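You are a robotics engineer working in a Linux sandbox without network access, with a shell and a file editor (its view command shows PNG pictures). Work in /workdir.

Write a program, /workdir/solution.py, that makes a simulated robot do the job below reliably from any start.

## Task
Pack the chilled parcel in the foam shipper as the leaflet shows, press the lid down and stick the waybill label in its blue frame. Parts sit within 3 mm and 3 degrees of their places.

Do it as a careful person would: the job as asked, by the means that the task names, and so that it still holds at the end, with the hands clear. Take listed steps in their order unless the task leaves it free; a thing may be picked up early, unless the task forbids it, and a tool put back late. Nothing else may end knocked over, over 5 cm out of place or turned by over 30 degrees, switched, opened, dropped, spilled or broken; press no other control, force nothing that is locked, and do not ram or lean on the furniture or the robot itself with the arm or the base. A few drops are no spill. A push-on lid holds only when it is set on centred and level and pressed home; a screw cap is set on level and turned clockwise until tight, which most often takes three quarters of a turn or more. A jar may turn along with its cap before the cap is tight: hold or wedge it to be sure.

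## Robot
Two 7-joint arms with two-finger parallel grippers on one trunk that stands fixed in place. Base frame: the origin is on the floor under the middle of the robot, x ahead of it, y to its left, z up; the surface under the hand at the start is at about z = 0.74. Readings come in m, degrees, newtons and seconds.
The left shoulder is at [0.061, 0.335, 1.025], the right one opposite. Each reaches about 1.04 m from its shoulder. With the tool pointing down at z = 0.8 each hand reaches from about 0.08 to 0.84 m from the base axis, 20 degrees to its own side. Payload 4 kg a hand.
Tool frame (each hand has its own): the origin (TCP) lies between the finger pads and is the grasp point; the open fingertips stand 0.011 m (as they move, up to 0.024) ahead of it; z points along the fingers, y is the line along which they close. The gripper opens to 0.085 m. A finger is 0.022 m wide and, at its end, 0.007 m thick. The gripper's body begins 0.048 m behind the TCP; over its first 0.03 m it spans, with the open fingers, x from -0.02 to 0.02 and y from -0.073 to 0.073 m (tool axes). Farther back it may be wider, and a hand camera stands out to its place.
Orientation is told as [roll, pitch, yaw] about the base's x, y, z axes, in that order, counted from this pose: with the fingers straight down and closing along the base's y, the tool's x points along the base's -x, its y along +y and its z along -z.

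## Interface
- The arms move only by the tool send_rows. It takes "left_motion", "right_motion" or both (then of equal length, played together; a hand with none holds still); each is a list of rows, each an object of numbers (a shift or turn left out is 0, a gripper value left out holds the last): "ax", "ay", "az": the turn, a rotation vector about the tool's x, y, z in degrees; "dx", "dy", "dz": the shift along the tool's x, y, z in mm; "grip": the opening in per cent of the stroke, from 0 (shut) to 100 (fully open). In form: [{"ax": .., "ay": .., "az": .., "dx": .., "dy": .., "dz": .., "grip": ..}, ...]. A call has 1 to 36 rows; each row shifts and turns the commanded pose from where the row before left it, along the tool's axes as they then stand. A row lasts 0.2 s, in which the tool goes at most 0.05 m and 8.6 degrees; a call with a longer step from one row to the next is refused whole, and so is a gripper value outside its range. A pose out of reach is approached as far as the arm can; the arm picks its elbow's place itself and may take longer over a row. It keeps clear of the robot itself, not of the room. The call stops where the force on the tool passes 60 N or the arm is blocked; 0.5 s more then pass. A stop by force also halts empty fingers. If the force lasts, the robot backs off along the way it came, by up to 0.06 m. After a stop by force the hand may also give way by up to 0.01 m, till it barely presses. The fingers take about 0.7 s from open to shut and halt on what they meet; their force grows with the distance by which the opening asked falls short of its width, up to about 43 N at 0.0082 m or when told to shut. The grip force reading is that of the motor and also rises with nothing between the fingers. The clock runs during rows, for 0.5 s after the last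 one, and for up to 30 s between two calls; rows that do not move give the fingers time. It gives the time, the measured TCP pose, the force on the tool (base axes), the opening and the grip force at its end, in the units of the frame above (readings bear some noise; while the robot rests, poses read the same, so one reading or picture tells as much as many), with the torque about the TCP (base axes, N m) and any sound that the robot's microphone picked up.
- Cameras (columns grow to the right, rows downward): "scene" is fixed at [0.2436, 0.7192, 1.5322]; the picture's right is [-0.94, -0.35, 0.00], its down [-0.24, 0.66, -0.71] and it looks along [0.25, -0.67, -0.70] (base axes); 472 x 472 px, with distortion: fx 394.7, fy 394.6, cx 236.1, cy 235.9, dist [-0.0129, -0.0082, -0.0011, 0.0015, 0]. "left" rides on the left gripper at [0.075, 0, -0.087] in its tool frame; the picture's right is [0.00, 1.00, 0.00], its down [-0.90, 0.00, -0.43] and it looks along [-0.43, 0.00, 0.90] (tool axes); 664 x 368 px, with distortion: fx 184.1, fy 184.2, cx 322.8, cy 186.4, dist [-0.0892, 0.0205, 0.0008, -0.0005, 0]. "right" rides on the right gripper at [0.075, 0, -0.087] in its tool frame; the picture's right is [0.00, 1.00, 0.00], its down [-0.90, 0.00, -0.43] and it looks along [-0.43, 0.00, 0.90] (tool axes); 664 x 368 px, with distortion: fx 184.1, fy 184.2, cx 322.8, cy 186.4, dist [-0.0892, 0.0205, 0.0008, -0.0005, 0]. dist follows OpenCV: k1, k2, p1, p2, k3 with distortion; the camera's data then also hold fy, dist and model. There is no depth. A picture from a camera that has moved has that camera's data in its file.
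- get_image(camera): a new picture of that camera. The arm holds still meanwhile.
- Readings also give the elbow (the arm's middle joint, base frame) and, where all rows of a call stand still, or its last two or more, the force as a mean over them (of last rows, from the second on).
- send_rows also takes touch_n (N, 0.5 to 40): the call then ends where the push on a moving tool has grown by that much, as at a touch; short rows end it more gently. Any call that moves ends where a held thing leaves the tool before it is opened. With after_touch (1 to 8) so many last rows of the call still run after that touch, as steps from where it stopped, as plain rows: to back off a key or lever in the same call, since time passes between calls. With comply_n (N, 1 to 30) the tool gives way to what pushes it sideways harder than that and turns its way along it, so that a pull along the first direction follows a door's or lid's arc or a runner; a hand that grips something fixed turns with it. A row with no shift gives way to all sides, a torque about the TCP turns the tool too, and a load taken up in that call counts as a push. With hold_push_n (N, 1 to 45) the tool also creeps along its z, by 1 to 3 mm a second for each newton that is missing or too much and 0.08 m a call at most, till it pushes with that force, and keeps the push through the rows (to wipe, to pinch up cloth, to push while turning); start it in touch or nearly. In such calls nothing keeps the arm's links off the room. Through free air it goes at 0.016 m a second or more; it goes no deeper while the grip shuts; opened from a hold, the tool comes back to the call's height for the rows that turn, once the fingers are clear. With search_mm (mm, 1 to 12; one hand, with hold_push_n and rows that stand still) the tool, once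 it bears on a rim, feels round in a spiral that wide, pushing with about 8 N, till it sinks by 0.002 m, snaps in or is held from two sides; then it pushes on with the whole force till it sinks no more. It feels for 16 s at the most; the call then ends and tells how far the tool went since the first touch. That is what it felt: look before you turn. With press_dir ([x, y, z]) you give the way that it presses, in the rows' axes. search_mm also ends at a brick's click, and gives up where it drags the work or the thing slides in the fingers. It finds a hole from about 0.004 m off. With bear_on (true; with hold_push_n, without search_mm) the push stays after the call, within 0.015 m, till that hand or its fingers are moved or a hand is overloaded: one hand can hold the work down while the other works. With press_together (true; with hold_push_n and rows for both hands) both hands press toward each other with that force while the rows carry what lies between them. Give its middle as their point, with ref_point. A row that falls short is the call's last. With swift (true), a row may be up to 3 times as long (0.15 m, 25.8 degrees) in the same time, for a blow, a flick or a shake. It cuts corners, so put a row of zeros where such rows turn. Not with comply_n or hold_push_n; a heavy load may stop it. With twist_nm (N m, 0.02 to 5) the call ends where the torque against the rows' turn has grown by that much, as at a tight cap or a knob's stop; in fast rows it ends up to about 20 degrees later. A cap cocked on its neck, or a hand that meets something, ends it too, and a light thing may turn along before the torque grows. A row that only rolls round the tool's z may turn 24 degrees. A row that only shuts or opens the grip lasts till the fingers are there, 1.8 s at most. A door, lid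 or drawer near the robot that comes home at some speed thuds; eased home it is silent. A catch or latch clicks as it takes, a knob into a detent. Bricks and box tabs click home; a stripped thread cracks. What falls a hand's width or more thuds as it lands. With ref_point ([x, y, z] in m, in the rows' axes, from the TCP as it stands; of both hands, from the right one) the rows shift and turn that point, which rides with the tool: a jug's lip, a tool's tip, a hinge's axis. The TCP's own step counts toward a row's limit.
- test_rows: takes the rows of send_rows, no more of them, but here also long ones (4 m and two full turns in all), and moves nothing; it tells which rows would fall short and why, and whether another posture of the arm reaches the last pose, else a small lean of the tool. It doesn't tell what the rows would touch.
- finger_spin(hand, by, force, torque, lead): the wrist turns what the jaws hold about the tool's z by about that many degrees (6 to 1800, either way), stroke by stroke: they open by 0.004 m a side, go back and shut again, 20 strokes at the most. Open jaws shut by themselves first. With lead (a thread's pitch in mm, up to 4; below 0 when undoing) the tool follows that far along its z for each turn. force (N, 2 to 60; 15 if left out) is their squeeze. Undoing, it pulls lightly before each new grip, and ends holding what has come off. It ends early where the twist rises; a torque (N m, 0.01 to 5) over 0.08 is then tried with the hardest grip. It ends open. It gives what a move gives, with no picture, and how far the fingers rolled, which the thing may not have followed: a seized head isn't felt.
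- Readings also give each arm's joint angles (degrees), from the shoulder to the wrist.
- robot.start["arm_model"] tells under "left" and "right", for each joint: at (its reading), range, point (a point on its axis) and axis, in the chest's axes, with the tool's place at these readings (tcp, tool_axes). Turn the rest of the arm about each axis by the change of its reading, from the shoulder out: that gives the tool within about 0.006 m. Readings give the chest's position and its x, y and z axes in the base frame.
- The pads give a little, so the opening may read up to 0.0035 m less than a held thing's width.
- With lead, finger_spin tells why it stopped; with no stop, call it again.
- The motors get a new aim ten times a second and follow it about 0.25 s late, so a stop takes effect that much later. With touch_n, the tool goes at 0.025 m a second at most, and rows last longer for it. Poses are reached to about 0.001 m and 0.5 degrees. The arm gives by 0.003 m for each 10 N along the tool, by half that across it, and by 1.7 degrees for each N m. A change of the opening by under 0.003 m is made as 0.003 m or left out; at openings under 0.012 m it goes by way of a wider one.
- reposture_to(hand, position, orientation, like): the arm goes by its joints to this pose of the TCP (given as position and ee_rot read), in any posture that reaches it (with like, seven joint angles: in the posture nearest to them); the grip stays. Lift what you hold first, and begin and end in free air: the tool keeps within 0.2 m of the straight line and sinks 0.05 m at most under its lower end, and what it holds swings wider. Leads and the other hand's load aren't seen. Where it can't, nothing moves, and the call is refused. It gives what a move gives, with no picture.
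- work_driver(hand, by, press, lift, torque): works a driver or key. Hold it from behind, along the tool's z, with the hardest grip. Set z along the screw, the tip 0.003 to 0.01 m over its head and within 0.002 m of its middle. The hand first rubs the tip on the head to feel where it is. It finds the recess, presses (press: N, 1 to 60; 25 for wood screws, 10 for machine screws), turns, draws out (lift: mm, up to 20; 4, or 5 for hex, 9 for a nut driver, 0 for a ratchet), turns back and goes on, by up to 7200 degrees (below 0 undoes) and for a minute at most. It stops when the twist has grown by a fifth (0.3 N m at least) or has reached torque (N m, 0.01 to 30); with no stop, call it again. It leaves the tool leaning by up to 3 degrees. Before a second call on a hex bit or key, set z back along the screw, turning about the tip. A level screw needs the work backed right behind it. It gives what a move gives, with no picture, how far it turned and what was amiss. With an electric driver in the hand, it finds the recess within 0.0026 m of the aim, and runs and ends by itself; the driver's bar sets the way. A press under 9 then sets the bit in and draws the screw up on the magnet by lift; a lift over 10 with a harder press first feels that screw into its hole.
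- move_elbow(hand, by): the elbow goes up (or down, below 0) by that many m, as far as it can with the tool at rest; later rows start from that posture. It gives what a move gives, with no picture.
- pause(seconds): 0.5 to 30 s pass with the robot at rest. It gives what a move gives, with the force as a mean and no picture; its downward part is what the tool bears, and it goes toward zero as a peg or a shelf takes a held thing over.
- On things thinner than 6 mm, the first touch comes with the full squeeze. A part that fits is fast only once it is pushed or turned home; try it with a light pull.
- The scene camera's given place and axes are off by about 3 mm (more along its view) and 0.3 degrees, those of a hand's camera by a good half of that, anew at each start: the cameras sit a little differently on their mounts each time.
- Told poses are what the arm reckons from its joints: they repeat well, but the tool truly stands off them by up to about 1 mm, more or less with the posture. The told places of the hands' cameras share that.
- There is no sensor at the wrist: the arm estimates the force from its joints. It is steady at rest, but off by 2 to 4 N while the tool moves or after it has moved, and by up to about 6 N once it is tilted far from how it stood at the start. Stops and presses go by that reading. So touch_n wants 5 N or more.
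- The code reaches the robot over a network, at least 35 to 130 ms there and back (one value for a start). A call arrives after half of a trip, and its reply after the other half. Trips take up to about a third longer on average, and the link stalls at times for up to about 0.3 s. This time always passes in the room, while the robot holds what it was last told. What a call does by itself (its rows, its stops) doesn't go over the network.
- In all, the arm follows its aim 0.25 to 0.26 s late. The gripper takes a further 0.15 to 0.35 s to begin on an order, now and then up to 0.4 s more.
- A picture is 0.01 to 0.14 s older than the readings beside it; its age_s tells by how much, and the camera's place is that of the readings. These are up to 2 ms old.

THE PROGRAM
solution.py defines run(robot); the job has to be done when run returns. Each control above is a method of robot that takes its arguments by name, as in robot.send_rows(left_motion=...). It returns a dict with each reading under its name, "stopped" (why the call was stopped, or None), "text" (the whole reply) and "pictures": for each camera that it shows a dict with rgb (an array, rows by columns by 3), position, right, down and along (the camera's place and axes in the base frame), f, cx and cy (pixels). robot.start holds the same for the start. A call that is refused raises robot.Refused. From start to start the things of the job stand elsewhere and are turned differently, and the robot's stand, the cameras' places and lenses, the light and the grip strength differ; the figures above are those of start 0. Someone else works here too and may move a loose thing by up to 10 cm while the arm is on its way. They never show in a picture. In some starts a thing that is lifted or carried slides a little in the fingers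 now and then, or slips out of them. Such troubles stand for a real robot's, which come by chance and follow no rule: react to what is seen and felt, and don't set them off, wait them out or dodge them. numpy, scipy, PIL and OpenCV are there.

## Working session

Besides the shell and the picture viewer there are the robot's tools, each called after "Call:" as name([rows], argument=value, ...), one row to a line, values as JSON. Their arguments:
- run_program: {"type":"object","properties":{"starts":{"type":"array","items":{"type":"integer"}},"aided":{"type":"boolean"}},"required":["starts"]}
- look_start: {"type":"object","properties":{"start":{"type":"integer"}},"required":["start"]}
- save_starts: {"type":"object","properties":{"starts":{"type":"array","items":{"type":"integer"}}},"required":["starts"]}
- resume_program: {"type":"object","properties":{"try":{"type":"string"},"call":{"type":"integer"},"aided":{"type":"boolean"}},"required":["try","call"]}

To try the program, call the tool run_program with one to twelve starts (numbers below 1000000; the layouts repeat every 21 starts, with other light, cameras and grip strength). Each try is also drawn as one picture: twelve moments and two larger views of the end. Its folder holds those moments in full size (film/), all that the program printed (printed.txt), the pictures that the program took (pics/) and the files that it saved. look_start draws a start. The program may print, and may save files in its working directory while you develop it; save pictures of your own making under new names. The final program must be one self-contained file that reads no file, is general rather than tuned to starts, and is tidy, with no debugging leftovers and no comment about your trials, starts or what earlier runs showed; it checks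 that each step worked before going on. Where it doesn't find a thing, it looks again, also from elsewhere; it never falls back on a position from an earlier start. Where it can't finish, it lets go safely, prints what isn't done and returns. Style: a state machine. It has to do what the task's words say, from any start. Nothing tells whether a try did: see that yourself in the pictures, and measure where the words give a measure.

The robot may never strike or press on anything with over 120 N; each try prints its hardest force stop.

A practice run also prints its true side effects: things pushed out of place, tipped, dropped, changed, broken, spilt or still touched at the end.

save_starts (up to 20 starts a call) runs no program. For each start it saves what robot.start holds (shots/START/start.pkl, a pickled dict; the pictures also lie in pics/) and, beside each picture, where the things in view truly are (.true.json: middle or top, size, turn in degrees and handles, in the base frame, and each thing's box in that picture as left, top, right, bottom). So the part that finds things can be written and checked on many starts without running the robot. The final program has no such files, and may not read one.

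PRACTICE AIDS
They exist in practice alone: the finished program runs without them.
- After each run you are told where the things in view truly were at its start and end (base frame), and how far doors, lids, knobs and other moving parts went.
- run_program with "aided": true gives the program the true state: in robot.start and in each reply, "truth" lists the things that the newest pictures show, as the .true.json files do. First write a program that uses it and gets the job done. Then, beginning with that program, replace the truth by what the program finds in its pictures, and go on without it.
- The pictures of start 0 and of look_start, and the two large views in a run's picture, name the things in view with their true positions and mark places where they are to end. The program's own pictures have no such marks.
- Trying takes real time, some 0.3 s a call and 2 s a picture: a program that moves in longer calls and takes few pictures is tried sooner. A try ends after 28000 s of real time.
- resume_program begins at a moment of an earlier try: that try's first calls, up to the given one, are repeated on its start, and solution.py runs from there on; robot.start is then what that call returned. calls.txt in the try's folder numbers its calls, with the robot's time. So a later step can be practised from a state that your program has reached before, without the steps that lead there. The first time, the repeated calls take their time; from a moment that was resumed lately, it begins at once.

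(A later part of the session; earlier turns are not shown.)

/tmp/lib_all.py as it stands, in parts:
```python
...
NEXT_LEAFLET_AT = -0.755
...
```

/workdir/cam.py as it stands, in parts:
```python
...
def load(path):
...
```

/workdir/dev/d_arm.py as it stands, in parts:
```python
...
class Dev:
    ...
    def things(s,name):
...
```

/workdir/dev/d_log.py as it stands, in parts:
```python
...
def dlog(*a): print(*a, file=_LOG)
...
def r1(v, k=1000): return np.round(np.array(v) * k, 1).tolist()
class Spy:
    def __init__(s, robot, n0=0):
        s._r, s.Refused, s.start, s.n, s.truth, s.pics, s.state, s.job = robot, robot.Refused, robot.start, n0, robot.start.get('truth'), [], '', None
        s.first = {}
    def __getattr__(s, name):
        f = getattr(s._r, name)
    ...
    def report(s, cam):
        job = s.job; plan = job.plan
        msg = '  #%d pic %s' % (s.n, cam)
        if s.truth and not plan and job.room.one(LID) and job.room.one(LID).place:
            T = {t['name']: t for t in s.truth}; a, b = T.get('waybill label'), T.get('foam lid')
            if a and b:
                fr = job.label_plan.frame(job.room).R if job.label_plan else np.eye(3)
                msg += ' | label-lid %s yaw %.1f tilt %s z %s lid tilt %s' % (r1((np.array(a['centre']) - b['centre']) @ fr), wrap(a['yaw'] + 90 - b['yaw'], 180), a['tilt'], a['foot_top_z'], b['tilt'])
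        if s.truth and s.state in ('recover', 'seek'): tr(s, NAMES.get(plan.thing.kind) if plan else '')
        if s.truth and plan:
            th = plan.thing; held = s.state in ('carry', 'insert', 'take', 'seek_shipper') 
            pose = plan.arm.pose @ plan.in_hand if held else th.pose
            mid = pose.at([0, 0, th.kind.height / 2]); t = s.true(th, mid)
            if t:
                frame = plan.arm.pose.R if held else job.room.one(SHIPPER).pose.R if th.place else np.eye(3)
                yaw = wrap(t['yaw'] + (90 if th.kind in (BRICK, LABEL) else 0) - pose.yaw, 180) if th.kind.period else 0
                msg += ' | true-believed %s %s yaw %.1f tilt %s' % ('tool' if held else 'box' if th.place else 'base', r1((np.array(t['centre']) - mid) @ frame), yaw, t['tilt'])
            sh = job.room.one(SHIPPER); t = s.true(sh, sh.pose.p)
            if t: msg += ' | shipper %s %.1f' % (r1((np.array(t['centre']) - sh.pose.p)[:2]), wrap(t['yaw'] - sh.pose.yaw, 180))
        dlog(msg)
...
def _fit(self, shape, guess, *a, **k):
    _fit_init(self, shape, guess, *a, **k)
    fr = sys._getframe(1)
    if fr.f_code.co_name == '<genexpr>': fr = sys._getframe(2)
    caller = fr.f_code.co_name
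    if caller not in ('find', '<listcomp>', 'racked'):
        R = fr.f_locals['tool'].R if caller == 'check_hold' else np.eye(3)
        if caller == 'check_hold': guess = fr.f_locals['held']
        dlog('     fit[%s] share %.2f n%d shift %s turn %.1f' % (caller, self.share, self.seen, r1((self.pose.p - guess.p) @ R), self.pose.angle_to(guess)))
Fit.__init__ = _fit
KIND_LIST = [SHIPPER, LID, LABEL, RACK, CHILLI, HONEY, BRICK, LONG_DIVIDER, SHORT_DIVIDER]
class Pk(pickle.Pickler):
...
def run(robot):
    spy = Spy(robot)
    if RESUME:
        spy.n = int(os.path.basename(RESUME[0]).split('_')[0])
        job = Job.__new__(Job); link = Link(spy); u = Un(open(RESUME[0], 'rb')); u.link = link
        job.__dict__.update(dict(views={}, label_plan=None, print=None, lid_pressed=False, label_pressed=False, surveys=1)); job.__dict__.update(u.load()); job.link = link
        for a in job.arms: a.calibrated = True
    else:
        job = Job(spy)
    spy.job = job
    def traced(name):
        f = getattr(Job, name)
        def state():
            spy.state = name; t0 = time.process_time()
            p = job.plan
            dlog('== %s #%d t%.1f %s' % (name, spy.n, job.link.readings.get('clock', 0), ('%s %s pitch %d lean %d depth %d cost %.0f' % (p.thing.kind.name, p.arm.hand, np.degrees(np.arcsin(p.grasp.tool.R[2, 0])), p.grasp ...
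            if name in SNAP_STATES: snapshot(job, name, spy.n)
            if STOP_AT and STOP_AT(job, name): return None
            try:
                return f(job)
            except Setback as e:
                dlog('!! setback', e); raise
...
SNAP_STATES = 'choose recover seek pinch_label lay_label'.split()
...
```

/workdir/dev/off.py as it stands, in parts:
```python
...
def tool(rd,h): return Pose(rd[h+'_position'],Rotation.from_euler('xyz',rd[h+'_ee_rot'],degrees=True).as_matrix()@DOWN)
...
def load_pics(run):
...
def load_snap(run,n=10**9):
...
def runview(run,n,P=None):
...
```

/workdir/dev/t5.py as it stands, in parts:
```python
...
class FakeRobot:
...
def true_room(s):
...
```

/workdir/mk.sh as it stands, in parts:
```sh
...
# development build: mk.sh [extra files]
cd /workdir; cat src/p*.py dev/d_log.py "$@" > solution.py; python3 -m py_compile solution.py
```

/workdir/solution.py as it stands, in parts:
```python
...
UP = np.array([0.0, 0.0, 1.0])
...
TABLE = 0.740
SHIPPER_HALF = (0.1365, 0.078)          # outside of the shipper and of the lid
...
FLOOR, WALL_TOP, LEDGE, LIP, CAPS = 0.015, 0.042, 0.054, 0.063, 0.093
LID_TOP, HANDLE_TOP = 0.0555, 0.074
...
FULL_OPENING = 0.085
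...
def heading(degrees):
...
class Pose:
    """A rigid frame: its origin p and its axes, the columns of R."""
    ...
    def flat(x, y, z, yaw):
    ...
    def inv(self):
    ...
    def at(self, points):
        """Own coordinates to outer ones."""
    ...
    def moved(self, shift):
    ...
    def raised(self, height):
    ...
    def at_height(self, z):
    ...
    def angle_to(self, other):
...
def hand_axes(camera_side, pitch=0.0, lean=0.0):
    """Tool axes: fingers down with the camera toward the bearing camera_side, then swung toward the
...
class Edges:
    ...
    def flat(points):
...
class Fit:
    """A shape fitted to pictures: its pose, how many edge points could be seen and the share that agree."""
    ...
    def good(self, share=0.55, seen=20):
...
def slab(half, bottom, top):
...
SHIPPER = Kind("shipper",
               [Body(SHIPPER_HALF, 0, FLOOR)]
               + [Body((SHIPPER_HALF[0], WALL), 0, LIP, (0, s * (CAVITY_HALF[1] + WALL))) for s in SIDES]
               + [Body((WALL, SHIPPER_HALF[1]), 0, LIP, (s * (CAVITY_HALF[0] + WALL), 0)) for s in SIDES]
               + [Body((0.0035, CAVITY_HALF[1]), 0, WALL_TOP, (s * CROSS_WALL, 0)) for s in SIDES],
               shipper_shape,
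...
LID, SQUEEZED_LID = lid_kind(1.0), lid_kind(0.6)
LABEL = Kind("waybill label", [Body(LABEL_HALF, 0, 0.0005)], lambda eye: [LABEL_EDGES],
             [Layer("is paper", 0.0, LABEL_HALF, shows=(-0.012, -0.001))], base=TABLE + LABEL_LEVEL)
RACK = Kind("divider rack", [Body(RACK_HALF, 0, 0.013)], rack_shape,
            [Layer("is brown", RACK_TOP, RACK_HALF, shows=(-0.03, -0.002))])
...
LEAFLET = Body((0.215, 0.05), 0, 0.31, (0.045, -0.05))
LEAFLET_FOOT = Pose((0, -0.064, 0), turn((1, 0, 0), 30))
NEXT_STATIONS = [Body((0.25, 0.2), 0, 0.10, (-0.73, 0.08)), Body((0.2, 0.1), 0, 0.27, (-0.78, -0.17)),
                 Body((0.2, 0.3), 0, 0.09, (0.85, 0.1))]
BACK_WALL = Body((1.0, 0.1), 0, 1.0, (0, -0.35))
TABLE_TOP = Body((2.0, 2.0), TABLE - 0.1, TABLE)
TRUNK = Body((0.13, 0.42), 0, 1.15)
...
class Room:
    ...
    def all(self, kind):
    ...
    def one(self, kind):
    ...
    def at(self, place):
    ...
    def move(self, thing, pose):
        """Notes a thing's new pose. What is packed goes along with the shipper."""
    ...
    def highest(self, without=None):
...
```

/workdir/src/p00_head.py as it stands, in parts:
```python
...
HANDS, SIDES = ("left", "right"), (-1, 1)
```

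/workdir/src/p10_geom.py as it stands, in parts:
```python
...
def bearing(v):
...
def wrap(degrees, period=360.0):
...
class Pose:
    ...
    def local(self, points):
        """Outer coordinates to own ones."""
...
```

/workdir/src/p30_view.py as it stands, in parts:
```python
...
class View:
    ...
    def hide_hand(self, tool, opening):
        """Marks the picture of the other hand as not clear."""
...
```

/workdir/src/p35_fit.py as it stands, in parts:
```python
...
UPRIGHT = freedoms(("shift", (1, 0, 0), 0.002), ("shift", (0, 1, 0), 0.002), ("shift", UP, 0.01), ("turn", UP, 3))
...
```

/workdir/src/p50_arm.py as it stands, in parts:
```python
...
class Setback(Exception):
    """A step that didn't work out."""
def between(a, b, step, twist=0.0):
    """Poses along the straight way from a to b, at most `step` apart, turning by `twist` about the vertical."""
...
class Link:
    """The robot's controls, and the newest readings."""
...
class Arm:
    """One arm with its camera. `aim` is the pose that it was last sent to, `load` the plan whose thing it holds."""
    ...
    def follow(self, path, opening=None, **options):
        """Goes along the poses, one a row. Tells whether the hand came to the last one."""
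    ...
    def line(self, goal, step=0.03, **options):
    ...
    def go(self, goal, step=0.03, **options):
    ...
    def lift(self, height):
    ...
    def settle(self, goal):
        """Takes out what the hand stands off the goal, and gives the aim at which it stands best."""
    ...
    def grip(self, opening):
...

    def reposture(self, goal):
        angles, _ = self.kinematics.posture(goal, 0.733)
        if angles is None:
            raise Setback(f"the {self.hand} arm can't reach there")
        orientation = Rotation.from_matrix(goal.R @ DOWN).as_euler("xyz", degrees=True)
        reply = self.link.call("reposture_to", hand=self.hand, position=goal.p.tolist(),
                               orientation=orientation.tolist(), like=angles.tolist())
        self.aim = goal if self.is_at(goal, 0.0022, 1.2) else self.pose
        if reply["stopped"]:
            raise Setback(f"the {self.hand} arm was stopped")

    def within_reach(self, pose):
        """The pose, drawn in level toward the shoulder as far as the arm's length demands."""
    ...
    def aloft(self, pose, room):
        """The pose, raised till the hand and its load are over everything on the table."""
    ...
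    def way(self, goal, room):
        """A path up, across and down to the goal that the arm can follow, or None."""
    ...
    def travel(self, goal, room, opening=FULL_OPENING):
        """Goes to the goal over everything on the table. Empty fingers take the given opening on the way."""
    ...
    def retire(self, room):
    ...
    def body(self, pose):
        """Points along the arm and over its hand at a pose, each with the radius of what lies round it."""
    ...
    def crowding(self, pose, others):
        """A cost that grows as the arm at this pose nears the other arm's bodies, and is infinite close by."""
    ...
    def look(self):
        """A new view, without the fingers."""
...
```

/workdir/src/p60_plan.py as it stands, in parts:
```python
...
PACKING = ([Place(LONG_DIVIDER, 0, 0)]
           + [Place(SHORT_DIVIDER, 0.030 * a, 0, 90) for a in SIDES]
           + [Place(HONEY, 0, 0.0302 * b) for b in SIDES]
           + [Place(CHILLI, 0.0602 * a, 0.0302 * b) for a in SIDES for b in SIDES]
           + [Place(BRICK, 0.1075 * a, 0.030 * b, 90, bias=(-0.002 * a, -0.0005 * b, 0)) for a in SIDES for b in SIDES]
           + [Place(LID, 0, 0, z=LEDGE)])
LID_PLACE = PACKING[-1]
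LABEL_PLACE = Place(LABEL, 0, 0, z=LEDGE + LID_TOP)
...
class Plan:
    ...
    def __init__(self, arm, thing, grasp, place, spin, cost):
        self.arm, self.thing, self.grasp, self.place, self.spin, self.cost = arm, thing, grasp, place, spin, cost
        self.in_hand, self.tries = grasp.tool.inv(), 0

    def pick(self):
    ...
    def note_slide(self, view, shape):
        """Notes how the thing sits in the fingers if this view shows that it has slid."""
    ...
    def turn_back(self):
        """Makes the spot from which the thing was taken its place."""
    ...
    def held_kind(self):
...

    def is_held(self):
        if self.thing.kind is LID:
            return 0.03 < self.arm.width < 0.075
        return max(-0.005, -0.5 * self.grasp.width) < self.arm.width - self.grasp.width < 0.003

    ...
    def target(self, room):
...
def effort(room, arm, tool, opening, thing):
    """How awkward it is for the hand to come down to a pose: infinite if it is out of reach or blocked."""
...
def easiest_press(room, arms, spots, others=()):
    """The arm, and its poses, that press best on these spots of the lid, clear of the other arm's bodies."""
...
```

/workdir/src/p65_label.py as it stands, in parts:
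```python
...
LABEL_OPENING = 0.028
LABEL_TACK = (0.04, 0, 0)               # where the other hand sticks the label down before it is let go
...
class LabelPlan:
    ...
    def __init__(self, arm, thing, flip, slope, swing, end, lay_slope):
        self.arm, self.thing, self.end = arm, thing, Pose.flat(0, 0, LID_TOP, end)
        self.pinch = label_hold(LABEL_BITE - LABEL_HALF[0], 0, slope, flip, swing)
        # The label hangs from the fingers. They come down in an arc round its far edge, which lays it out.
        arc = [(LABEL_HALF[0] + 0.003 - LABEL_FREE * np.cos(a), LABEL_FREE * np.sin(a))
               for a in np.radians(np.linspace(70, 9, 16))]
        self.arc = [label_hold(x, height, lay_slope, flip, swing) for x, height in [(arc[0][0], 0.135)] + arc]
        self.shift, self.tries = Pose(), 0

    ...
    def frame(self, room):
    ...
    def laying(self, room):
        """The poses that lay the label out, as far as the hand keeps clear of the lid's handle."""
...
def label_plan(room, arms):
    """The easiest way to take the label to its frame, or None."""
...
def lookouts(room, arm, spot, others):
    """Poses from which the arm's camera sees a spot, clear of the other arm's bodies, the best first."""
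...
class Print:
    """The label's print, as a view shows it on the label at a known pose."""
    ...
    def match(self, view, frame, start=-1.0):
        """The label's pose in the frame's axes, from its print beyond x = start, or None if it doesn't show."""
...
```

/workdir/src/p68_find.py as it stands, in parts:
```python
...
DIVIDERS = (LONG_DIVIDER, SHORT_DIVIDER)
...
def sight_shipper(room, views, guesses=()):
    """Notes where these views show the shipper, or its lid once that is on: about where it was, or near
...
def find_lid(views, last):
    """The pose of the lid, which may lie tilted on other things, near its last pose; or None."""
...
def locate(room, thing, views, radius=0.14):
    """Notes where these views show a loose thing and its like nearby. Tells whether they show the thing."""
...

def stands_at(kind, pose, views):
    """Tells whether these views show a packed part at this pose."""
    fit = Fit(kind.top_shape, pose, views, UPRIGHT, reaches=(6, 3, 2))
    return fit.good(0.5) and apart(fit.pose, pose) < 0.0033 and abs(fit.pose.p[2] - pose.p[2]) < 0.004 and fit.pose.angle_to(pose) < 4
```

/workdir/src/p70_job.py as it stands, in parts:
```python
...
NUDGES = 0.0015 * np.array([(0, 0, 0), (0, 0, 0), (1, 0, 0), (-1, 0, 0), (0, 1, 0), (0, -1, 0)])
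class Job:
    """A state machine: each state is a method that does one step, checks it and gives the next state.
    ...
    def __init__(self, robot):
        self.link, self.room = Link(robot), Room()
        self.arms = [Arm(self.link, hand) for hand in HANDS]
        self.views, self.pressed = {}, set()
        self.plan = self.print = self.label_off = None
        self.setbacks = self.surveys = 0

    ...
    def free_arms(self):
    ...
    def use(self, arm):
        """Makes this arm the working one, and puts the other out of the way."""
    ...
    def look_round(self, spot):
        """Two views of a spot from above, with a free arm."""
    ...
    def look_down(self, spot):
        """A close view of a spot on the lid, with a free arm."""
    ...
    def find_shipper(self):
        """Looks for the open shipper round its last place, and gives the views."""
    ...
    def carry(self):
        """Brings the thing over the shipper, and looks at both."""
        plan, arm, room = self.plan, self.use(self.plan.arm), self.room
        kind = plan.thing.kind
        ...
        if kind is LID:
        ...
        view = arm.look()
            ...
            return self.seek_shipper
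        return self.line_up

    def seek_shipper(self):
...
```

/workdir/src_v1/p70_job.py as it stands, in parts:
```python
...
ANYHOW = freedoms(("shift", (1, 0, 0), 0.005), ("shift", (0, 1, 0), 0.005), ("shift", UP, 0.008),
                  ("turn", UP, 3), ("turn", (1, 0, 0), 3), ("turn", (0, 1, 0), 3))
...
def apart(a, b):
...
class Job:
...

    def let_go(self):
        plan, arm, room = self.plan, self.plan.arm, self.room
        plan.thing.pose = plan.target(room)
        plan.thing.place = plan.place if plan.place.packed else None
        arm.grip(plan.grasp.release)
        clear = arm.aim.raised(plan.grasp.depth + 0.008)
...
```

```bash
cd /workdir && python3 - <<'EOF'
s = open('src/p70_job.py').read()
s = s[:s.index('        return self.line_up\n')]
s = s.replace("self.plan = self.print = self.label_off = None", "self.plan = self.print = None")
s += '''        return self.set_lid if plan.place is LID_PLACE else self.insert

    def seek_shipper(self):
        self.find_shipper()
        return self.carry

    def line_up(self, entry):
        """Brings the held thing over its place and down to the entry. Gives by how much the aim must lead."""
        arm = self.plan.arm
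        if apart(arm.aim, entry) > 0.004 or arm.aim.angle_to(entry) > 2:
            arm.go(arm.within_reach(entry.at_height(max(arm.aim.p[2], entry.p[2] + 0.015))))
        if not arm.line(entry, 0.005, touch_n=8):
            raise Setback(f"the {self.plan.thing.kind.name} met something above its place")
        return arm.settle(entry).p - entry.p

    def insert(self):
        """Lowers the thing till it touches, which must be where it stands on the floor."""
        plan, arm, room = self.plan, self.plan.arm, self.room
        axes = room.one(SHIPPER).pose.R
        put, bias = plan.put(room).moved(axes @ NUDGES[plan.tries % len(NUDGES)]), axes @ plan.place.bias
        rim = TABLE + LIP - plan.target(room).p[2] if plan.place.packed else 0.0
        put = put.moved(self.line_up(put.moved(bias).raised(rim + 0.005)))
        corners = [arm.aim]
        if plan.place.packed:
            corners += [put.moved(bias).raised(rim - 0.006), put.raised(rim - 0.012), put.raised(0.006)]
        path = [pose for a, b in zip(corners, corners[1:]) for pose in between(a, b, 0.004)]
        arm.follow(path + between(corners[-1], put.raised(-0.01), 0.002), touch_n=8)
        if not plan.is_held() or abs(arm.pose.p[2] - plan.put(room).p[2]) > 0.005:
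            raise Setback(f"the {plan.thing.kind.name} doesn't go in")
        return self.let_go

    def set_lid(self):
        """A squeezed lid is too narrow for the shipper: it is set on the bottles' caps and sinks as it is let go."""
        plan, arm = self.plan, self.plan.arm
        put, end = plan.put(self.room), plan.target(self.room).R[:, 0] * np.sign(plan.grasp.tool.p[0])
        put = put.moved(-0.0007 * end)
        put = put.moved(self.line_up(put.raised(CAPS - LEDGE + 0.008)))
        arm.line(put.raised(CAPS - LEDGE + 0.001 if plan.held_kind() is SQUEEZED_LID else 0.0), 0.003, touch_n=8)
        return self.let_go

    def let_go(self):
        plan, arm, room = self.plan, self.plan.arm, self.room
        plan.thing.pose, plan.thing.place = plan.target(room), plan.place if plan.place.packed else None
        arm.let_go()
        clear = arm.aim.raised(plan.grasp.depth + 0.008)
        above = arm.within_reach(clear.at_height(room.highest() + 0.06))
        arm.follow(between(arm.aim, clear, 0.012) + between(clear, above, 0.03))
        arm.grip(FULL_OPENING)
        if not plan.place.packed:
            return self.choose
        return self.inspect_lid if plan.place is LID_PLACE else self.inspect

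    def inspect(self):
        """Checks that the part stands in its place; in doubt, from two more sides."""
        thing, left_at, views = self.plan.thing, self.plan.thing.pose, [self.plan.arm.look()]
        if sight_shipper(self.room, views) and stands_packed(thing, views) or stands_packed(thing, self.find_shipper()):
            return self.choose
        thing.pose, thing.place = left_at, None
        raise Setback(f"the {thing.kind.name} isn't in its place")

    # ---- the lid

    def inspect_lid(self):
        """Checks that the lid lies level and flush on the shipper. If not, it counts as loose where it lies."""
        room, lid, self.plan = self.room, self.room.one(LID), None
        fit = Fit(LID.shape, lid.pose, [self.look_down(lid.pose.p)], ANYHOW, reaches=(8, 4, 2, 2))
        pose = fit.pose if fit.good(0.7) else find_lid(self.look_round(lid.pose.p), lid.pose)
        if pose and np.abs(pose.at(slab(SHIPPER_HALF, 0, 0))[:, 2] - TABLE - LEDGE).max() < 0.004:
            flush = Pose.flat(*pose.p[:2], TABLE, pose.yaw)
            room.move(room.one(SHIPPER), flush)
            room.move(lid, flush.raised(LEDGE))
            lid.place = LID_PLACE
            return self.choose
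        lid.place = None
        self.pressed.discard(LID)
        if pose:
            room.move(lid, pose)
        else:
            room.things.remove(lid)
        raise Setback("the lid isn't seated")

    def press(self, spots, forces):
        arm, pads = easiest_press(self.room, self.free_arms(), spots)
        if not arm:
            raise Setback("the lid can't be reached")
        self.use(arm).press(pads, forces, self.room)

    def press_lid(self):
        self.press(self.room.one(LID).pose.at([(x, 0, LID_TOP) for x in (0, 0.06, -0.06)]), (35, 18, 18))
        self.pressed.add(LID)
        return self.inspect_lid

    # ---- the label

    def sight_label(self):
        """Finds the label on its feeder and learns its print."""
        room, label = self.room, self.room.one(LABEL)
        arm = self.use(min(self.arms, key=lambda arm: np.linalg.norm(arm.kinematics.shoulder - label.pose.p)))
        arm.travel(arm.within_reach(label.pose @ Pose((-0.09, 0, 0.06), hand_axes(0, 30))), room)
        view, last = arm.look(), label.pose
        if not locate(room, label, [view]):
            room.things.remove(label)
            raise Setback("the label isn't on its feeder")
        room.dispenser = label.pose
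        if apart(label.pose, last) > 0.015:
            return self.sight_label
        self.print, self.plan = Print(view, label.pose), label_plan(room, self.arms)
        if not self.plan:
            raise Setback("the label can't be reached")
        return self.pinch_label

    def pinch_label(self):
        """Takes the label by the end that stands out from the feeder."""
        plan, arm, room = self.plan, self.use(self.plan.arm), self.room
        pinch = plan.pick()
        before = pinch.moved(-0.03 * plan.thing.pose.R[:, 0])
        arm.travel(before, room, LABEL_OPENING)
        came = arm.line(pinch, 0.006, touch_n=10)
        if came:
            arm.settle(pinch)
            arm.grip(0)
        if not came or arm.width > 0.008:
            arm.grip(LABEL_OPENING)
            arm.line(before, 0.006)
            raise Setback("the fingers met the feeder")
        arm.line(pinch.raised(0.03), 0.005)
        arm.line(arm.within_reach(before.raised(0.19)), 0.015)
        if locate(room, plan.thing, [arm.look()]):
            raise Setback("the label stayed on its feeder")
        arm.load = plan
        return self.post_watcher

    def post_watcher(self):
        """The free hand takes up a post from which it sees the frame, and checks that the lid is where it was."""
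        plan, room, watcher = self.plan, self.room, self.free_arms()[0]
        bodies = [plan.arm.body(pose) for pose in [plan.arm.aim] + plan.laying(room)[::4]]
        posts = lookouts(room, watcher, plan.frame(room).at(LABEL_TACK), bodies)
        path = next(filter(None, (watcher.way(post, room) for post in posts[2 * plan.tries:][:10])), None)
        if not path or not watcher.follow(path, FULL_OPENING):
            raise Setback("there is no post from which to watch the label")
        if not sight_shipper(room, [watcher.look()]):
            raise Setback("the lid isn't where it was")
        return self.lay_label

    def lay_label(self):
        """One hand lays the label out in the frame, and shifts it as the other hand's camera tells."""
        plan, arm, room, watcher = self.plan, self.plan.arm, self.room, self.free_arms()[0]
        arm.travel(plan.laying(room)[0], room)
        for _ in range(4):
            path = plan.laying(room)
            if not arm.follow(between(arm.aim, path[0], 0.015) + path[1:]):
                raise Setback("the label didn't come down")
            view = watcher.look()
            view.hide_hand(arm.pose, arm.width)
            off = sight_shipper(room, [view]) and self.print.match(view, plan.frame(room), 0.012)
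            if off and np.linalg.norm(off.p) < 0.002 and abs(off.yaw) < 1.5:
                return self.stick_label
            arm.follow(path[-2::-1])
            if not off:
                raise Setback("the label isn't seen in the frame")
            plan.shift = off.inv() @ plan.shift
        raise Setback("the label doesn't come to lie in its frame")

    def stick_label(self):
        """The free hand tacks the label down, where there is room for it, and the other lets go."""
        plan, arm, room = self.plan, self.plan.arm, self.room
        helper, pads = easiest_press(room, self.free_arms(), [plan.frame(room).at(LABEL_TACK)], [arm.body(arm.aim)])
        if helper:
            with contextlib.suppress(Setback):
                helper.press(pads, [12], room)
        plan.thing.pose, plan.thing.place = plan.frame(room), LABEL_PLACE
        arm.let_go()
        arm.line(arm.aim.moved(-0.04 * arm.aim.R[:, 2]), 0.005)
        arm.lift(0.06)
        return self.choose

    def press_label(self):
        spots = [(x, y, 0) for x in (0.026, 0.052, 0, -0.026, -0.052) for y in (0, 0.034, -0.034)]
        self.press(self.room.one(LABEL).pose.at(spots), itertools.repeat(12))
        self.pressed.add(LABEL)
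        return self.inspect_lid

    def inspect_label(self):
        """Checks that the label lies in its frame. One that is stuck amiss can only be told of."""
        label = self.room.one(LABEL)
        view = self.look_down(label.pose.p)
        sight_shipper(self.room, [view])
        offs = [self.print.match(view, label.pose @ Pose.flat(0, 0, 0, end)) for end in (0, 180)]
        if not any(off and np.linalg.norm(off.p) < 0.003 and abs(off.yaw) < 3 for off in offs):
            label.place = None
        return self.finish

    # ---- when a step has failed

    def recover(self):
        """Takes the hands up, and goes on with what is still held or looks for what isn't."""
        plan, room = self.plan, self.room
        for arm in self.arms:
            arm.line(arm.within_reach(arm.aloft(arm.aim, room)), 0.012)
        if not all(arm.calibrated for arm in self.arms) or not room.one(RACK):
            return self.survey
        if plan:
            plan.tries += 1
        if room.at(LID_PLACE):
            return self.inspect_lid
        if not plan or plan.thing.place:
            return self.choose
        return self.retry if plan.arm.load else self.seek

    def retry(self):
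        plan, thing = self.plan, self.plan.thing
        if not plan.is_held():
            below = (plan.arm.pose @ plan.in_hand).at_height(thing.pose.p[2])
            if apart(below, plan.target(self.room)) < 0.01:
                return self.let_go
            plan.arm.load = None
            if apart(below, thing.pose) > 0.01:
                thing.pose = Pose.flat(*below.p, below.yaw)
            return self.seek
        if thing.kind in DIVIDERS:
            return self.show_divider
        if plan.tries > len(NUDGES):
            plan.turn_back()
        return self.carry

    def show_divider(self):
        """Shows the held divider to the other hand's camera, as its own sees it only edge on."""
        plan, arm, room, watcher = self.plan, self.use(self.plan.arm), self.room, self.free_arms()[0]
        spot, side = np.array([0.45, 0, 0.89]), -60 * watcher.kinematics.outward
        poses = [Pose.flat(*spot, side + quarter) @ plan.in_hand.inv() for quarter in (90, -90)]
        arm.travel(min(poses, key=lambda pose: effort(room, arm, pose, 0.0, plan.thing)), room)
        watcher.travel(Pose(spot - 0.17 * heading(side) + 0.04 * UP, hand_axes(side, 65)), room)
        view = watcher.look()
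        view.hide_hand(arm.pose, arm.width)
        plan.note_slide(view, plan.thing.kind.outline)
        return self.carry

    def seek(self):
        """Looks for a thing that was moved or has fallen."""
        thing = self.plan.thing
        if thing.kind is LID:
            return self.inspect_lid
        if not locate(self.room, thing, self.look_round(thing.pose.p), 0.2):
            self.room.things.remove(thing)
        return self.choose

    def finish(self):
        """Puts back what is still held, takes the hands away and tells what isn't done."""
        room = self.room
        for arm in self.arms:
            with contextlib.suppress(Setback):
                if arm.load:
                    back = arm.load.pick()
                    arm.travel(back.raised(0.04), room)
                    arm.line(back, 0.004, touch_n=8)
                    arm.let_go()
                arm.retire(room)
        undone = [f"a {place.kind.name} isn't in its place" for place in PACKING + [LABEL_PLACE] if not room.at(place)]
        undone += [f"the {kind.name} isn't pressed down" for kind in (LID, LABEL) if kind not in self.pressed]
        print("Not done: " + "; ".join(undone) if undone else "The parcel is packed, shut and labelled.")


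def run(robot):
    Job(robot).run()
'''
open('src/p70_job.py', 'w').write(s)

def sub(path, old, new, count=1):
    s = open(path).read()
    assert old in s, (path, old)
    open(path, 'w').write(s.replace(old, new, count))
sub('src/p68_find.py', '''def stands_at(kind, pose, views):
    """Tells whether these views show a packed part at this pose."""
    fit = Fit(kind.top_shape, pose, views, UPRIGHT, reaches=(6, 3, 2))
    return fit.good(0.5) and apart(fit.pose, pose) < 0.0033 and abs(fit.pose.p[2] - pose.p[2]) < 0.004 and fit.pose.angle_to(pose) < 4
''', '''def stands_packed(thing, views):
    """Tells whether these views show a packed part in its place."""
    fit = Fit(thing.kind.top_shape, thing.pose, views, UPRIGHT, reaches=(6, 3, 2))
    off = thing.pose.inv() @ fit.pose
    return fit.good(0.5) and np.hypot(*off.p[:2]) < 0.0033 and abs(off.p[2]) < 0.004 and abs(off.yaw) < 4
''')
sub('src/p50_arm.py', '''    def reposture(self, goal):''', '''    def let_go(self):
        self.grip(self.load.release)
        self.load = None

    def reposture(self, goal):''')
sub('src/p60_plan.py', 'self.in_hand, self.tries = grasp.tool.inv(), 0', 'self.in_hand, self.release, self.tries = grasp.tool.inv(), grasp.release, 0')
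sub('src/p65_label.py', 'self.shift, self.tries = Pose(), 0', 'self.shift, self.release, self.tries = Pose(), 0.012, 0')
sub('src/p65_label.py', '''    def is_held(self):
        return self.arm.width < 0.003

''', '')

# dev wrapper
sub('dev/d_log.py', "if s.truth and not plan and job.room.one(LID) and job.room.one(LID).place:", "lab = isinstance(plan, LabelPlan)\n        if lab: s.end = plan.end; plan = None\n        if s.truth and not plan and job.room.one(LID):")
sub('dev/d_log.py', "fr = job.label_plan.frame(job.room).R if job.label_plan else np.eye(3)", "fr = (job.room.one(LID).pose @ s.end).R")
sub('dev/d_log.py', "        s.first = {}\n", "        s.first = {}; s.end = Pose()\n")
sub('dev/d_log.py', "        if s.truth and s.state in ('recover', 'seek')", "            if b: msg += ' | lid true-believed %s' % r1(np.array(b['centre']) - job.room.one(LID).pose.at([0, 0, 0.037]))\n        if s.truth and s.state in ('recover', 'seek')")
sub('dev/d_log.py', "held = s.state in ('carry', 'insert', 'take', 'seek_shipper') ", "held = bool(plan.arm.load)")
sub('dev/d_log.py', '''    if fr.f_code.co_name == '<genexpr>': fr = sys._getframe(2)
    caller = fr.f_code.co_name
    if caller not in ('find', '<listcomp>', 'racked'):
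        R = fr.f_locals['tool'].R if caller == 'check_hold' else np.eye(3)
        if caller == 'check_hold': guess = fr.f_locals['held']
''', '''    if fr.f_code.co_name == '<genexpr>': fr = sys._getframe(2)
    caller = fr.f_code.co_name
    if caller not in ('find', '<listcomp>', 'racked', 'find_rack', 'find_lid') and not (caller == 'note_slide' and self.share < 0.45):
        R = fr.f_locals['tool'].R if caller == 'note_slide' else np.eye(3)
        if caller == 'note_slide': guess = fr.f_locals['held']
''')
sub('dev/d_log.py', "KIND_LIST = [", '''_match = Print.match
def _m(self, *a, **k):
    off = _match(self, *a, **k); dlog('     match', off and (r1(off.p[:2]), round(off.yaw, 1))); return off
Print.match = _m
KIND_LIST = [''')
sub('dev/d_log.py', '''        job.__dict__.update(dict(views={}, label_plan=None, print=None, lid_pressed=False, label_pressed=False, surveys=1)); job.__dict__.update(u.load()); job.link = link
        for a in job.arms: a.calibrated = True
''', '''        job.__dict__.update(dict(views={}, print=None, pressed=set(), surveys=1)); job.__dict__.update(u.load()); job.link = link
        if job.__dict__.get('lid_pressed'): job.pressed.add(LID)
        for a in job.arms: a.calibrated = True; a.__dict__.setdefault('load', None)
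        if not hasattr(job.room, 'furniture'):
            rack = job.room.one(RACK).pose
            job.room.furniture = [(Pose(), [TABLE_TOP, TRUNK]), (rack @ LEAFLET_FOOT, [LEAFLET]), (rack, NEXT_STATIONS + [BACK_WALL])]
''')
sub('dev/d_log.py', "            if name in SNAP_STATES:", "            if name == 'let_go': dlog('     LETGO', r1((p.arm.pose.p - p.put(job.room).p) @ job.room.one(SHIPPER).pose.R))\n            if name in SNAP_STATES:")
s = open('dev/d_log.py').read()
import re
s = re.sub(r"STATE_NAMES = .*\n", "STATE_NAMES = 'survey take_stock seek choose approach take carry insert set_lid let_go inspect inspect_lid press_lid recover retry show_divider seek_shipper sight_label pinch_label post_watcher lay_label stick_label press_label inspect_label finish'.split()\n", s)
s = re.sub(r"SNAP_STATES = .*\n", "SNAP_STATES = 'choose recover seek pinch_label post_watcher lay_label stick_label show_divider'.split()\n", s)
open('dev/d_log.py', 'w').write(s)
EOF
./mk.sh && python3 -m pyflakes solution.py 2>/dev/null | head; cd dev && python3 t16.py 2>&1 | cut -c1-200 | head -20
```

```text
start21 [(0.79, 0.93, [0.81, 0.91, 0.95]), (0.49, 0.84, [0.41])] err [-1.1  0.1] 90.0 leaflet 0.050 y -0.020
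start22 [(0.78, 0.66, [0.7, 0.76, 0.77]), (0.4, 0.31, [])] err [-1.9 -0.2] 89.5 leaflet 0.055 y 0.084
start27 [(0.77, 0.7, [0.59, 0.57, 0.6]), (0.52, 0.26, [0.3])] err [-0.2  0.4] 90.0 leaflet 0.070 y -0.050
start29 [(0.74, 0.41, [0.61, 0.62, 0.65]), (0.51, 0.74, [])] err [-3.   2.3] 91.1 leaflet 0.040 y -0.125
start30 [(0.79, 0.53, [0.68, 0.76, 0.7]), (0.41, 0.35, [])] err [-2.8  1.9] 90.6 leaflet 0.040 y 0.023
start31 [(0.7, 0.55, [0.63, 0.68, 0.73]), (0.5, 0.88, [])] err [-0.2  0.7] 90.0 leaflet 0.055 y -0.014
start32 [(0.76, 0.7, [0.71, 0.75, 0.88]), (0.4, 0.49, [0.38, 0.39])] err [-0.9  0.7] 90.0 leaflet 0.050 y -0.019
start33 [(0.73, 0.7, [0.54, 0.69, 0.65]), (0.4, 0.24, [0.47, 0.62])] err [-1.6  1.4] 89.9 leaflet 0.020 y 0.051
start35 [(0.75, 0.6, [0.56, 0.6, 0.57]), (0.51, 0.22, [0.31])] err [-3.6  0.6] 90.1 leaflet 0.145 y 0.026
start37 [(0.77, 0.71, [0.77, 0.9, 0.93]), (0.47, 0.33, [0.34])] err [-0.7  1. ] 90.0 leaflet 0.030 y -0.089
start39 [(0.76, 0.77, [0.6, 0.71, 0.71]), (0.44, 0.31, [0.49, 0.65])] err [-1.7  0.9] 90.1 leaflet 0.110 y 0.041
start40 [(0.79, 0.7, [0.82, 0.96, 0.97]), (0.39, 0.46, [])] err [-1.2 -0.3] 89.9 leaflet -0.015 y -0.035
_start0 [(0.77, 0.9, [0.75, 0.92, 0.96]), (0.48, 0.81, [0.33])] err [-0.9  0.4] 89.9 leaflet 0.050 y -0.020
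start12 [(0.72, 0.81, [0.77, 0.92, 0.88]), (0.41, 0.33, [0.68, 0.92])] err [-0.8  0. ] 89.9 leaflet 0.020 y 0.050
start19 [(0.86, 0.84, [0.49, 0.39, 0.51]), (0.37, 0.17, [])] err [0.3 2.2] 89.9 leaflet -0.020 y -0.038
_start3 [(0.75, 0.52, [0.46, 0.54, 0.56]), (0.42, 0.25, [0.34, 0.54])] err [-2.2  0.7] 90.0 leaflet 0.065 y 0.096
_start5 [(0.74, 0.8, [0.67, 0.78, 0.85]), (0.39, 0.45, [])] err [-0.4  1.9] 90.2 leaflet 0.065 y 0.047
_start8 [(0.74, 0.49, [0.66, 0.68, 0.59]), (0.47, 0.83, [0.3])] err [-2.6  0.5] 91.1 leaflet 0.040 y -0.127
```

```bash
cd /workdir/dev && cat > t17.py <<'EOF'
from off import *
import t5
def room_of(s):
    room=t5.true_room(s); rack=room.one(RACK); 
    room.furniture+=[(rack.pose@LEAFLET_FOOT@Pose((x,0,0)),[LEAFLET]) for x in (0.05,NEXT_LEAFLET_AT)]+[(rack.pose,NEXT_STATIONS+[BACK_WALL])]
    return room
if __name__=='__main__':
  for s in range(20):
    link=Link(t5.FakeRobot(s)); arms=[Arm(link,h) for h in HANDS]; room=room_of(s); sh=room.one(SHIPPER); t0=time.process_time()
    if not room.one(LABEL): print(s,'no label'); continue
    room.things=[t for t in room.things if t.kind in (SHIPPER,LID,LABEL,RACK)]
    lid=room.one(LID); lid.pose=sh.pose@LID_PLACE.pose; lid.place=LID_PLACE
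    plan=label_plan(room,arms); t1=time.process_time()
    if not plan: print(s,'NO PLAN'); continue
    w=[a for a in arms if a is not plan.arm][0]
    plan.arm.aim=plan.arm.within_reach(plan.pick().moved(-0.03*plan.thing.pose.R[:,0]).raised(0.19)); w.aim=w.rest
    path=plan.laying(room)
    bodies=[plan.arm.body(p) for p in [plan.arm.aim]+path[::4]]
    posts=lookouts(room,w,plan.frame(room).at(LABEL_TACK),bodies); t2=time.process_time()
    F=plan.frame(room)
    if posts: w.aim=posts[0]
    h,pads=easiest_press(room,[w],[F.at(LABEL_TACK)],[plan.arm.body(path[-1])]); t3=time.process_time()
    slope=lambda p:np.degrees(np.arcsin(-p.R[2,2]))
    print(s,plan.arm.hand,'lab',plan.thing.pose.p[:2].round(2),'sh',sh.pose.p[:2].round(2),'pinch %.0f lay %.0f dir %.0f n%d'%(slope(plan.pinch),slope(path[0]),F.yaw,len(path)),'posts',len(posts),posts and (F.local(posts[0].p)[:2].round(2).tolist(),round(0.6/w.crowding(posts[0],bodies),3)),
          'tack',h and (round(wrap(bearing(pads[0].R[:,0])-F.yaw)),round(np.degrees(np.arcsin(pads[0].R[2,0]))),round(0.6/w.crowding(pads[0],[plan.arm.body(path[-1])]),3)),'t %.1f %.1f %.1f'%(t1-t0,t2-t1,t3-t2))
EOF
python3 t17.py
```

```text
0 right lab [ 0.73 -0.32] sh [ 0.57 -0.09] pinch 35 lay 44 dir 89 n17 posts 18 ([0.18, 0.03], np.float64(0.109)) tack (0, -30, np.float64(0.073)) t 0.7 0.1 0.1
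1 right lab [ 0.72 -0.23] sh [ 0.44 -0.02] pinch 15 lay 50 dir -1 n17 posts 10 ([0.11, 0.12], np.float64(0.106)) tack (0, -30, np.float64(0.068)) t 0.7 0.1 0.1
2 right lab [ 0.74 -0.23] sh [0.56 0.03] pinch 15 lay 44 dir 93 n17 posts 17 ([0.18, 0.02], np.float64(0.109)) tack (0, -30, np.float64(0.073)) t 0.7 0.1 0.1
3 right lab [ 0.72 -0.24] sh [0.48 0.08] pinch 15 lay 44 dir 4 n17 posts 10 ([0.12, 0.12], np.float64(0.108)) tack (0, -30, np.float64(0.073)) t 0.7 0.2 0.1
4 right lab [ 0.74 -0.22] sh [0.56 0.03] pinch 15 lay 44 dir 90 n17 posts 16 ([0.18, 0.02], np.float64(0.109)) tack (0, -30, np.float64(0.073)) t 0.7 0.1 0.1
5 right lab [ 0.71 -0.32] sh [ 0.54 -0.03] pinch 15 lay 44 dir 85 n17 posts 17 ([0.18, 0.04], np.float64(0.108)) tack (0, -30, np.float64(0.073)) t 0.7 0.1 0.1
6 right lab [ 0.78 -0.37] sh [ 0.62 -0.15] pinch 15 lay 44 dir 93 n17 posts 20 ([0.18, 0.02], np.float64(0.109)) tack (0, -30, np.float64(0.073)) t 0.6 0.1 0.1
7 right lab [ 0.78 -0.39] sh [ 0.54 -0.13] pinch 15 lay 44 dir 91 n17 posts 18 ([0.18, 0.02], np.float64(0.109)) tack (0, -30, np.float64(0.073)) t 0.6 0.1 0.1
8 right lab [ 0.7  -0.43] sh [ 0.4  -0.18] pinch 25 lay 56 dir -155 n17 posts 0 [] tack None t 0.7 0.1 0.1
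9 right lab [ 0.73 -0.29] sh [ 0.4 -0. ] pinch 15 lay 56 dir -176 n17 posts 1 ([-0.01, -0.18], np.float64(0.087)) tack (0, -30, np.float64(0.064)) t 0.7 0.1 0.1
10 right lab [ 0.74 -0.31] sh [ 0.42 -0.08] pinch 15 lay 56 dir 6 n17 posts 10 ([0.12, 0.11], np.float64(0.102)) tack (0, -30, np.float64(0.064)) t 0.7 0.1 0.1
11 right lab [ 0.77 -0.37] sh [ 0.58 -0.06] pinch 25 lay 44 dir 93 n17 posts 19 ([0.18, 0.02], np.float64(0.109)) tack (0, -30, np.float64(0.073)) t 0.6 0.1 0.1
12 right lab [ 0.78 -0.25] sh [0.5  0.02] pinch 15 lay 44 dir -13 n17 posts 6 ([0.08, 0.13], np.float64(0.098)) tack (0, -15, np.float64(0.049)) t 0.6 0.1 0.1
13 right lab [ 0.72 -0.39] sh [ 0.58 -0.07] pinch 15 lay 44 dir 85 n17 posts 19 ([0.18, 0.04], np.float64(0.108)) tack (0, -30, np.float64(0.073)) t 0.6 0.1 0.1
14 right lab [ 0.77 -0.39] sh [ 0.5 -0.1] pinch 15 lay 44 dir 89 n17 posts 17 ([0.18, 0.03], np.float64(0.109)) tack (0, -30, np.float64(0.073)) t 0.6 0.1 0.1
15 right lab [ 0.78 -0.26] sh [0.58 0.02] pinch 15 lay 44 dir 92 n17 posts 18 ([0.18, 0.02], np.float64(0.109)) tack (0, -30, np.float64(0.073)) t 0.6 0.2 0.1
16 right lab [ 0.73 -0.4 ] sh [ 0.58 -0.13] pinch 15 lay 44 dir 89 n17 posts 18 ([0.13, 0.11], np.float64(0.108)) tack (0, -30, np.float64(0.073)) t 0.6 0.1 0.1
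17 right lab [ 0.74 -0.24] sh [0.56 0.04] pinch 15 lay 44 dir 90 n17 posts 16 ([0.18, 0.02], np.float64(0.109)) tack (0, -30, np.float64(0.073)) t 0.6 0.1 0.1
18 right lab [ 0.76 -0.33] sh [ 0.48 -0.04] pinch 15 lay 44 dir 9 n17 posts 11 ([0.09, 0.13], np.float64(0.11)) tack (0, -15, np.float64(0.049)) t 0.6 0.1 0.1
19 right lab [ 0.73 -0.34] sh [ 0.63 -0.02] pinch 15 lay 44 dir 91 n17 posts 18 ([0.18, 0.02], np.float64(0.109)) tack (0, -30, np.float64(0.073)) t 0.6 0.1 0.1
```

```bash
cd /workdir/dev && cat > t18.py <<'EOF'
from off import *
for run in ('025_start32','025_start37','025_start33','025_start22'):
    P=load_pics(run); ns=[n for n,l in P.items() if l[1]!='scene' and l[0] in('seek','inspect_lid','finish','approach') and any(t['name']=='foam lid' and (t['tilt']>0) for t in l[4] or [])]
    print(run,[(n,P[n][0]) for n in ns])
    for i,n in enumerate(ns[:6]):
        grp=[n]
        if P[n][0]=='seek':
            if i and P[ns[i-1]][0]=='seek' and n-ns[i-1]<5: continue
            grp=ns[i:i+2]
        V=[runview(run,m,P)[0] for m in grp]; T=[t for t in P[n][4] if t['name']=='foam lid'][0]; S=load_snap(run,n)
        last=S['room'].one(SHIPPER).pose@LID_PLACE.pose; t0=time.process_time()
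        p=find_lid(V,last)
        print('  ',grp,P[n][0],'true',T['centre'],T['yaw'],T['tilt'],'found',p and (((p.at([0,0,0.037])-T['centre'])*1000).round(1),round(p.yaw),round(p.tilt,1),round(Fit(LID.shape,p,V,ANYHOW,reaches=(2,)).share,2), round(1000*np.abs(p.at(slab(SHIPPER_HALF,0,0))[:,2]-TABLE-LEDGE).max(),1)),'t %.1f'%(time.process_time()-t0))
EOF
python3 t18.py
```

```text
025_start32 [(340, 'inspect_lid'), (347, 'seek'), (350, 'seek')]
   [340] inspect_lid true [0.666, -0.107, 0.834] -6.0 20 found (array([ 0.1,  0.4, -0.2]), 174, 20.2, 1.0, np.float64(54.4)) t 1.0
   [347, 350] seek true [0.666, -0.107, 0.834] -6.0 20 found (array([-0. ,  0.3, -0.8]), 174, 20.5, 0.92, np.float64(54.2)) t 1.5
025_start37 [(293, 'inspect_lid'), (300, 'seek'), (303, 'seek')]
   [293] inspect_lid true [0.634, -0.203, 0.85] -6.0 15 found (array([-0.6,  0. ,  0.1]), 174, 14.5, 0.94, np.float64(48.9)) t 1.0
   [300, 303] seek true [0.634, -0.203, 0.85] -6.0 15 found (array([0. , 0.5, 0.2]), 174, 15.2, 0.94, np.float64(51.2)) t 1.5
025_start33 [(399, 'finish')]
   [399] finish true [0.508, 0.023, 0.835] -13.0 2 found (array([ 0.5,  0.2, -0.7]), 167, 2.6, 1.0, np.float64(9.9)) t 1.1
025_start22 [(362, 'inspect_lid'), (369, 'seek'), (372, 'seek'), (375, 'approach'), (391, 'inspect_lid'), (398, 'seek'), (401, 'seek'), (404, 'approach'), (411, 'seek'), (414, 'seek'), (417, 'approach'), (424, 'seek'), (427, 'seek'), (430, 'approach'), (447, 'inspect_lid')]
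   [362] inspect_lid true [0.441, -0.017, 0.836] -1.0 4 found (array([-0.3,  0.6, -1.2]), -1, 3.8, 0.95, np.float64(10.0)) t 1.0
   [369, 372] seek true [0.441, -0.017, 0.836] -1.0 4 found (array([ 0.7,  0.1, -1.3]), -1, 4.0, 1.0, np.float64(10.0)) t 1.5
   [375] approach true [0.441, -0.017, 0.836] -1.0 4 found (array([-1.5,  0.7,  1.1]), -1, 4.4, 0.99, np.float64(14.4)) t 1.0
   [391] inspect_lid true [0.443, -0.02, 0.837] -1.0 3 found (array([-1.4, -0. , -3. ]), -1, 2.3, 0.94, np.float64(7.8)) t 1.0
   [398, 401] seek true [0.443, -0.02, 0.837] -1.0 3 found (array([-0.2, -0.2, -0.9]), -1, 3.4, 1.0, np.float64(9.9)) t 1.5
```

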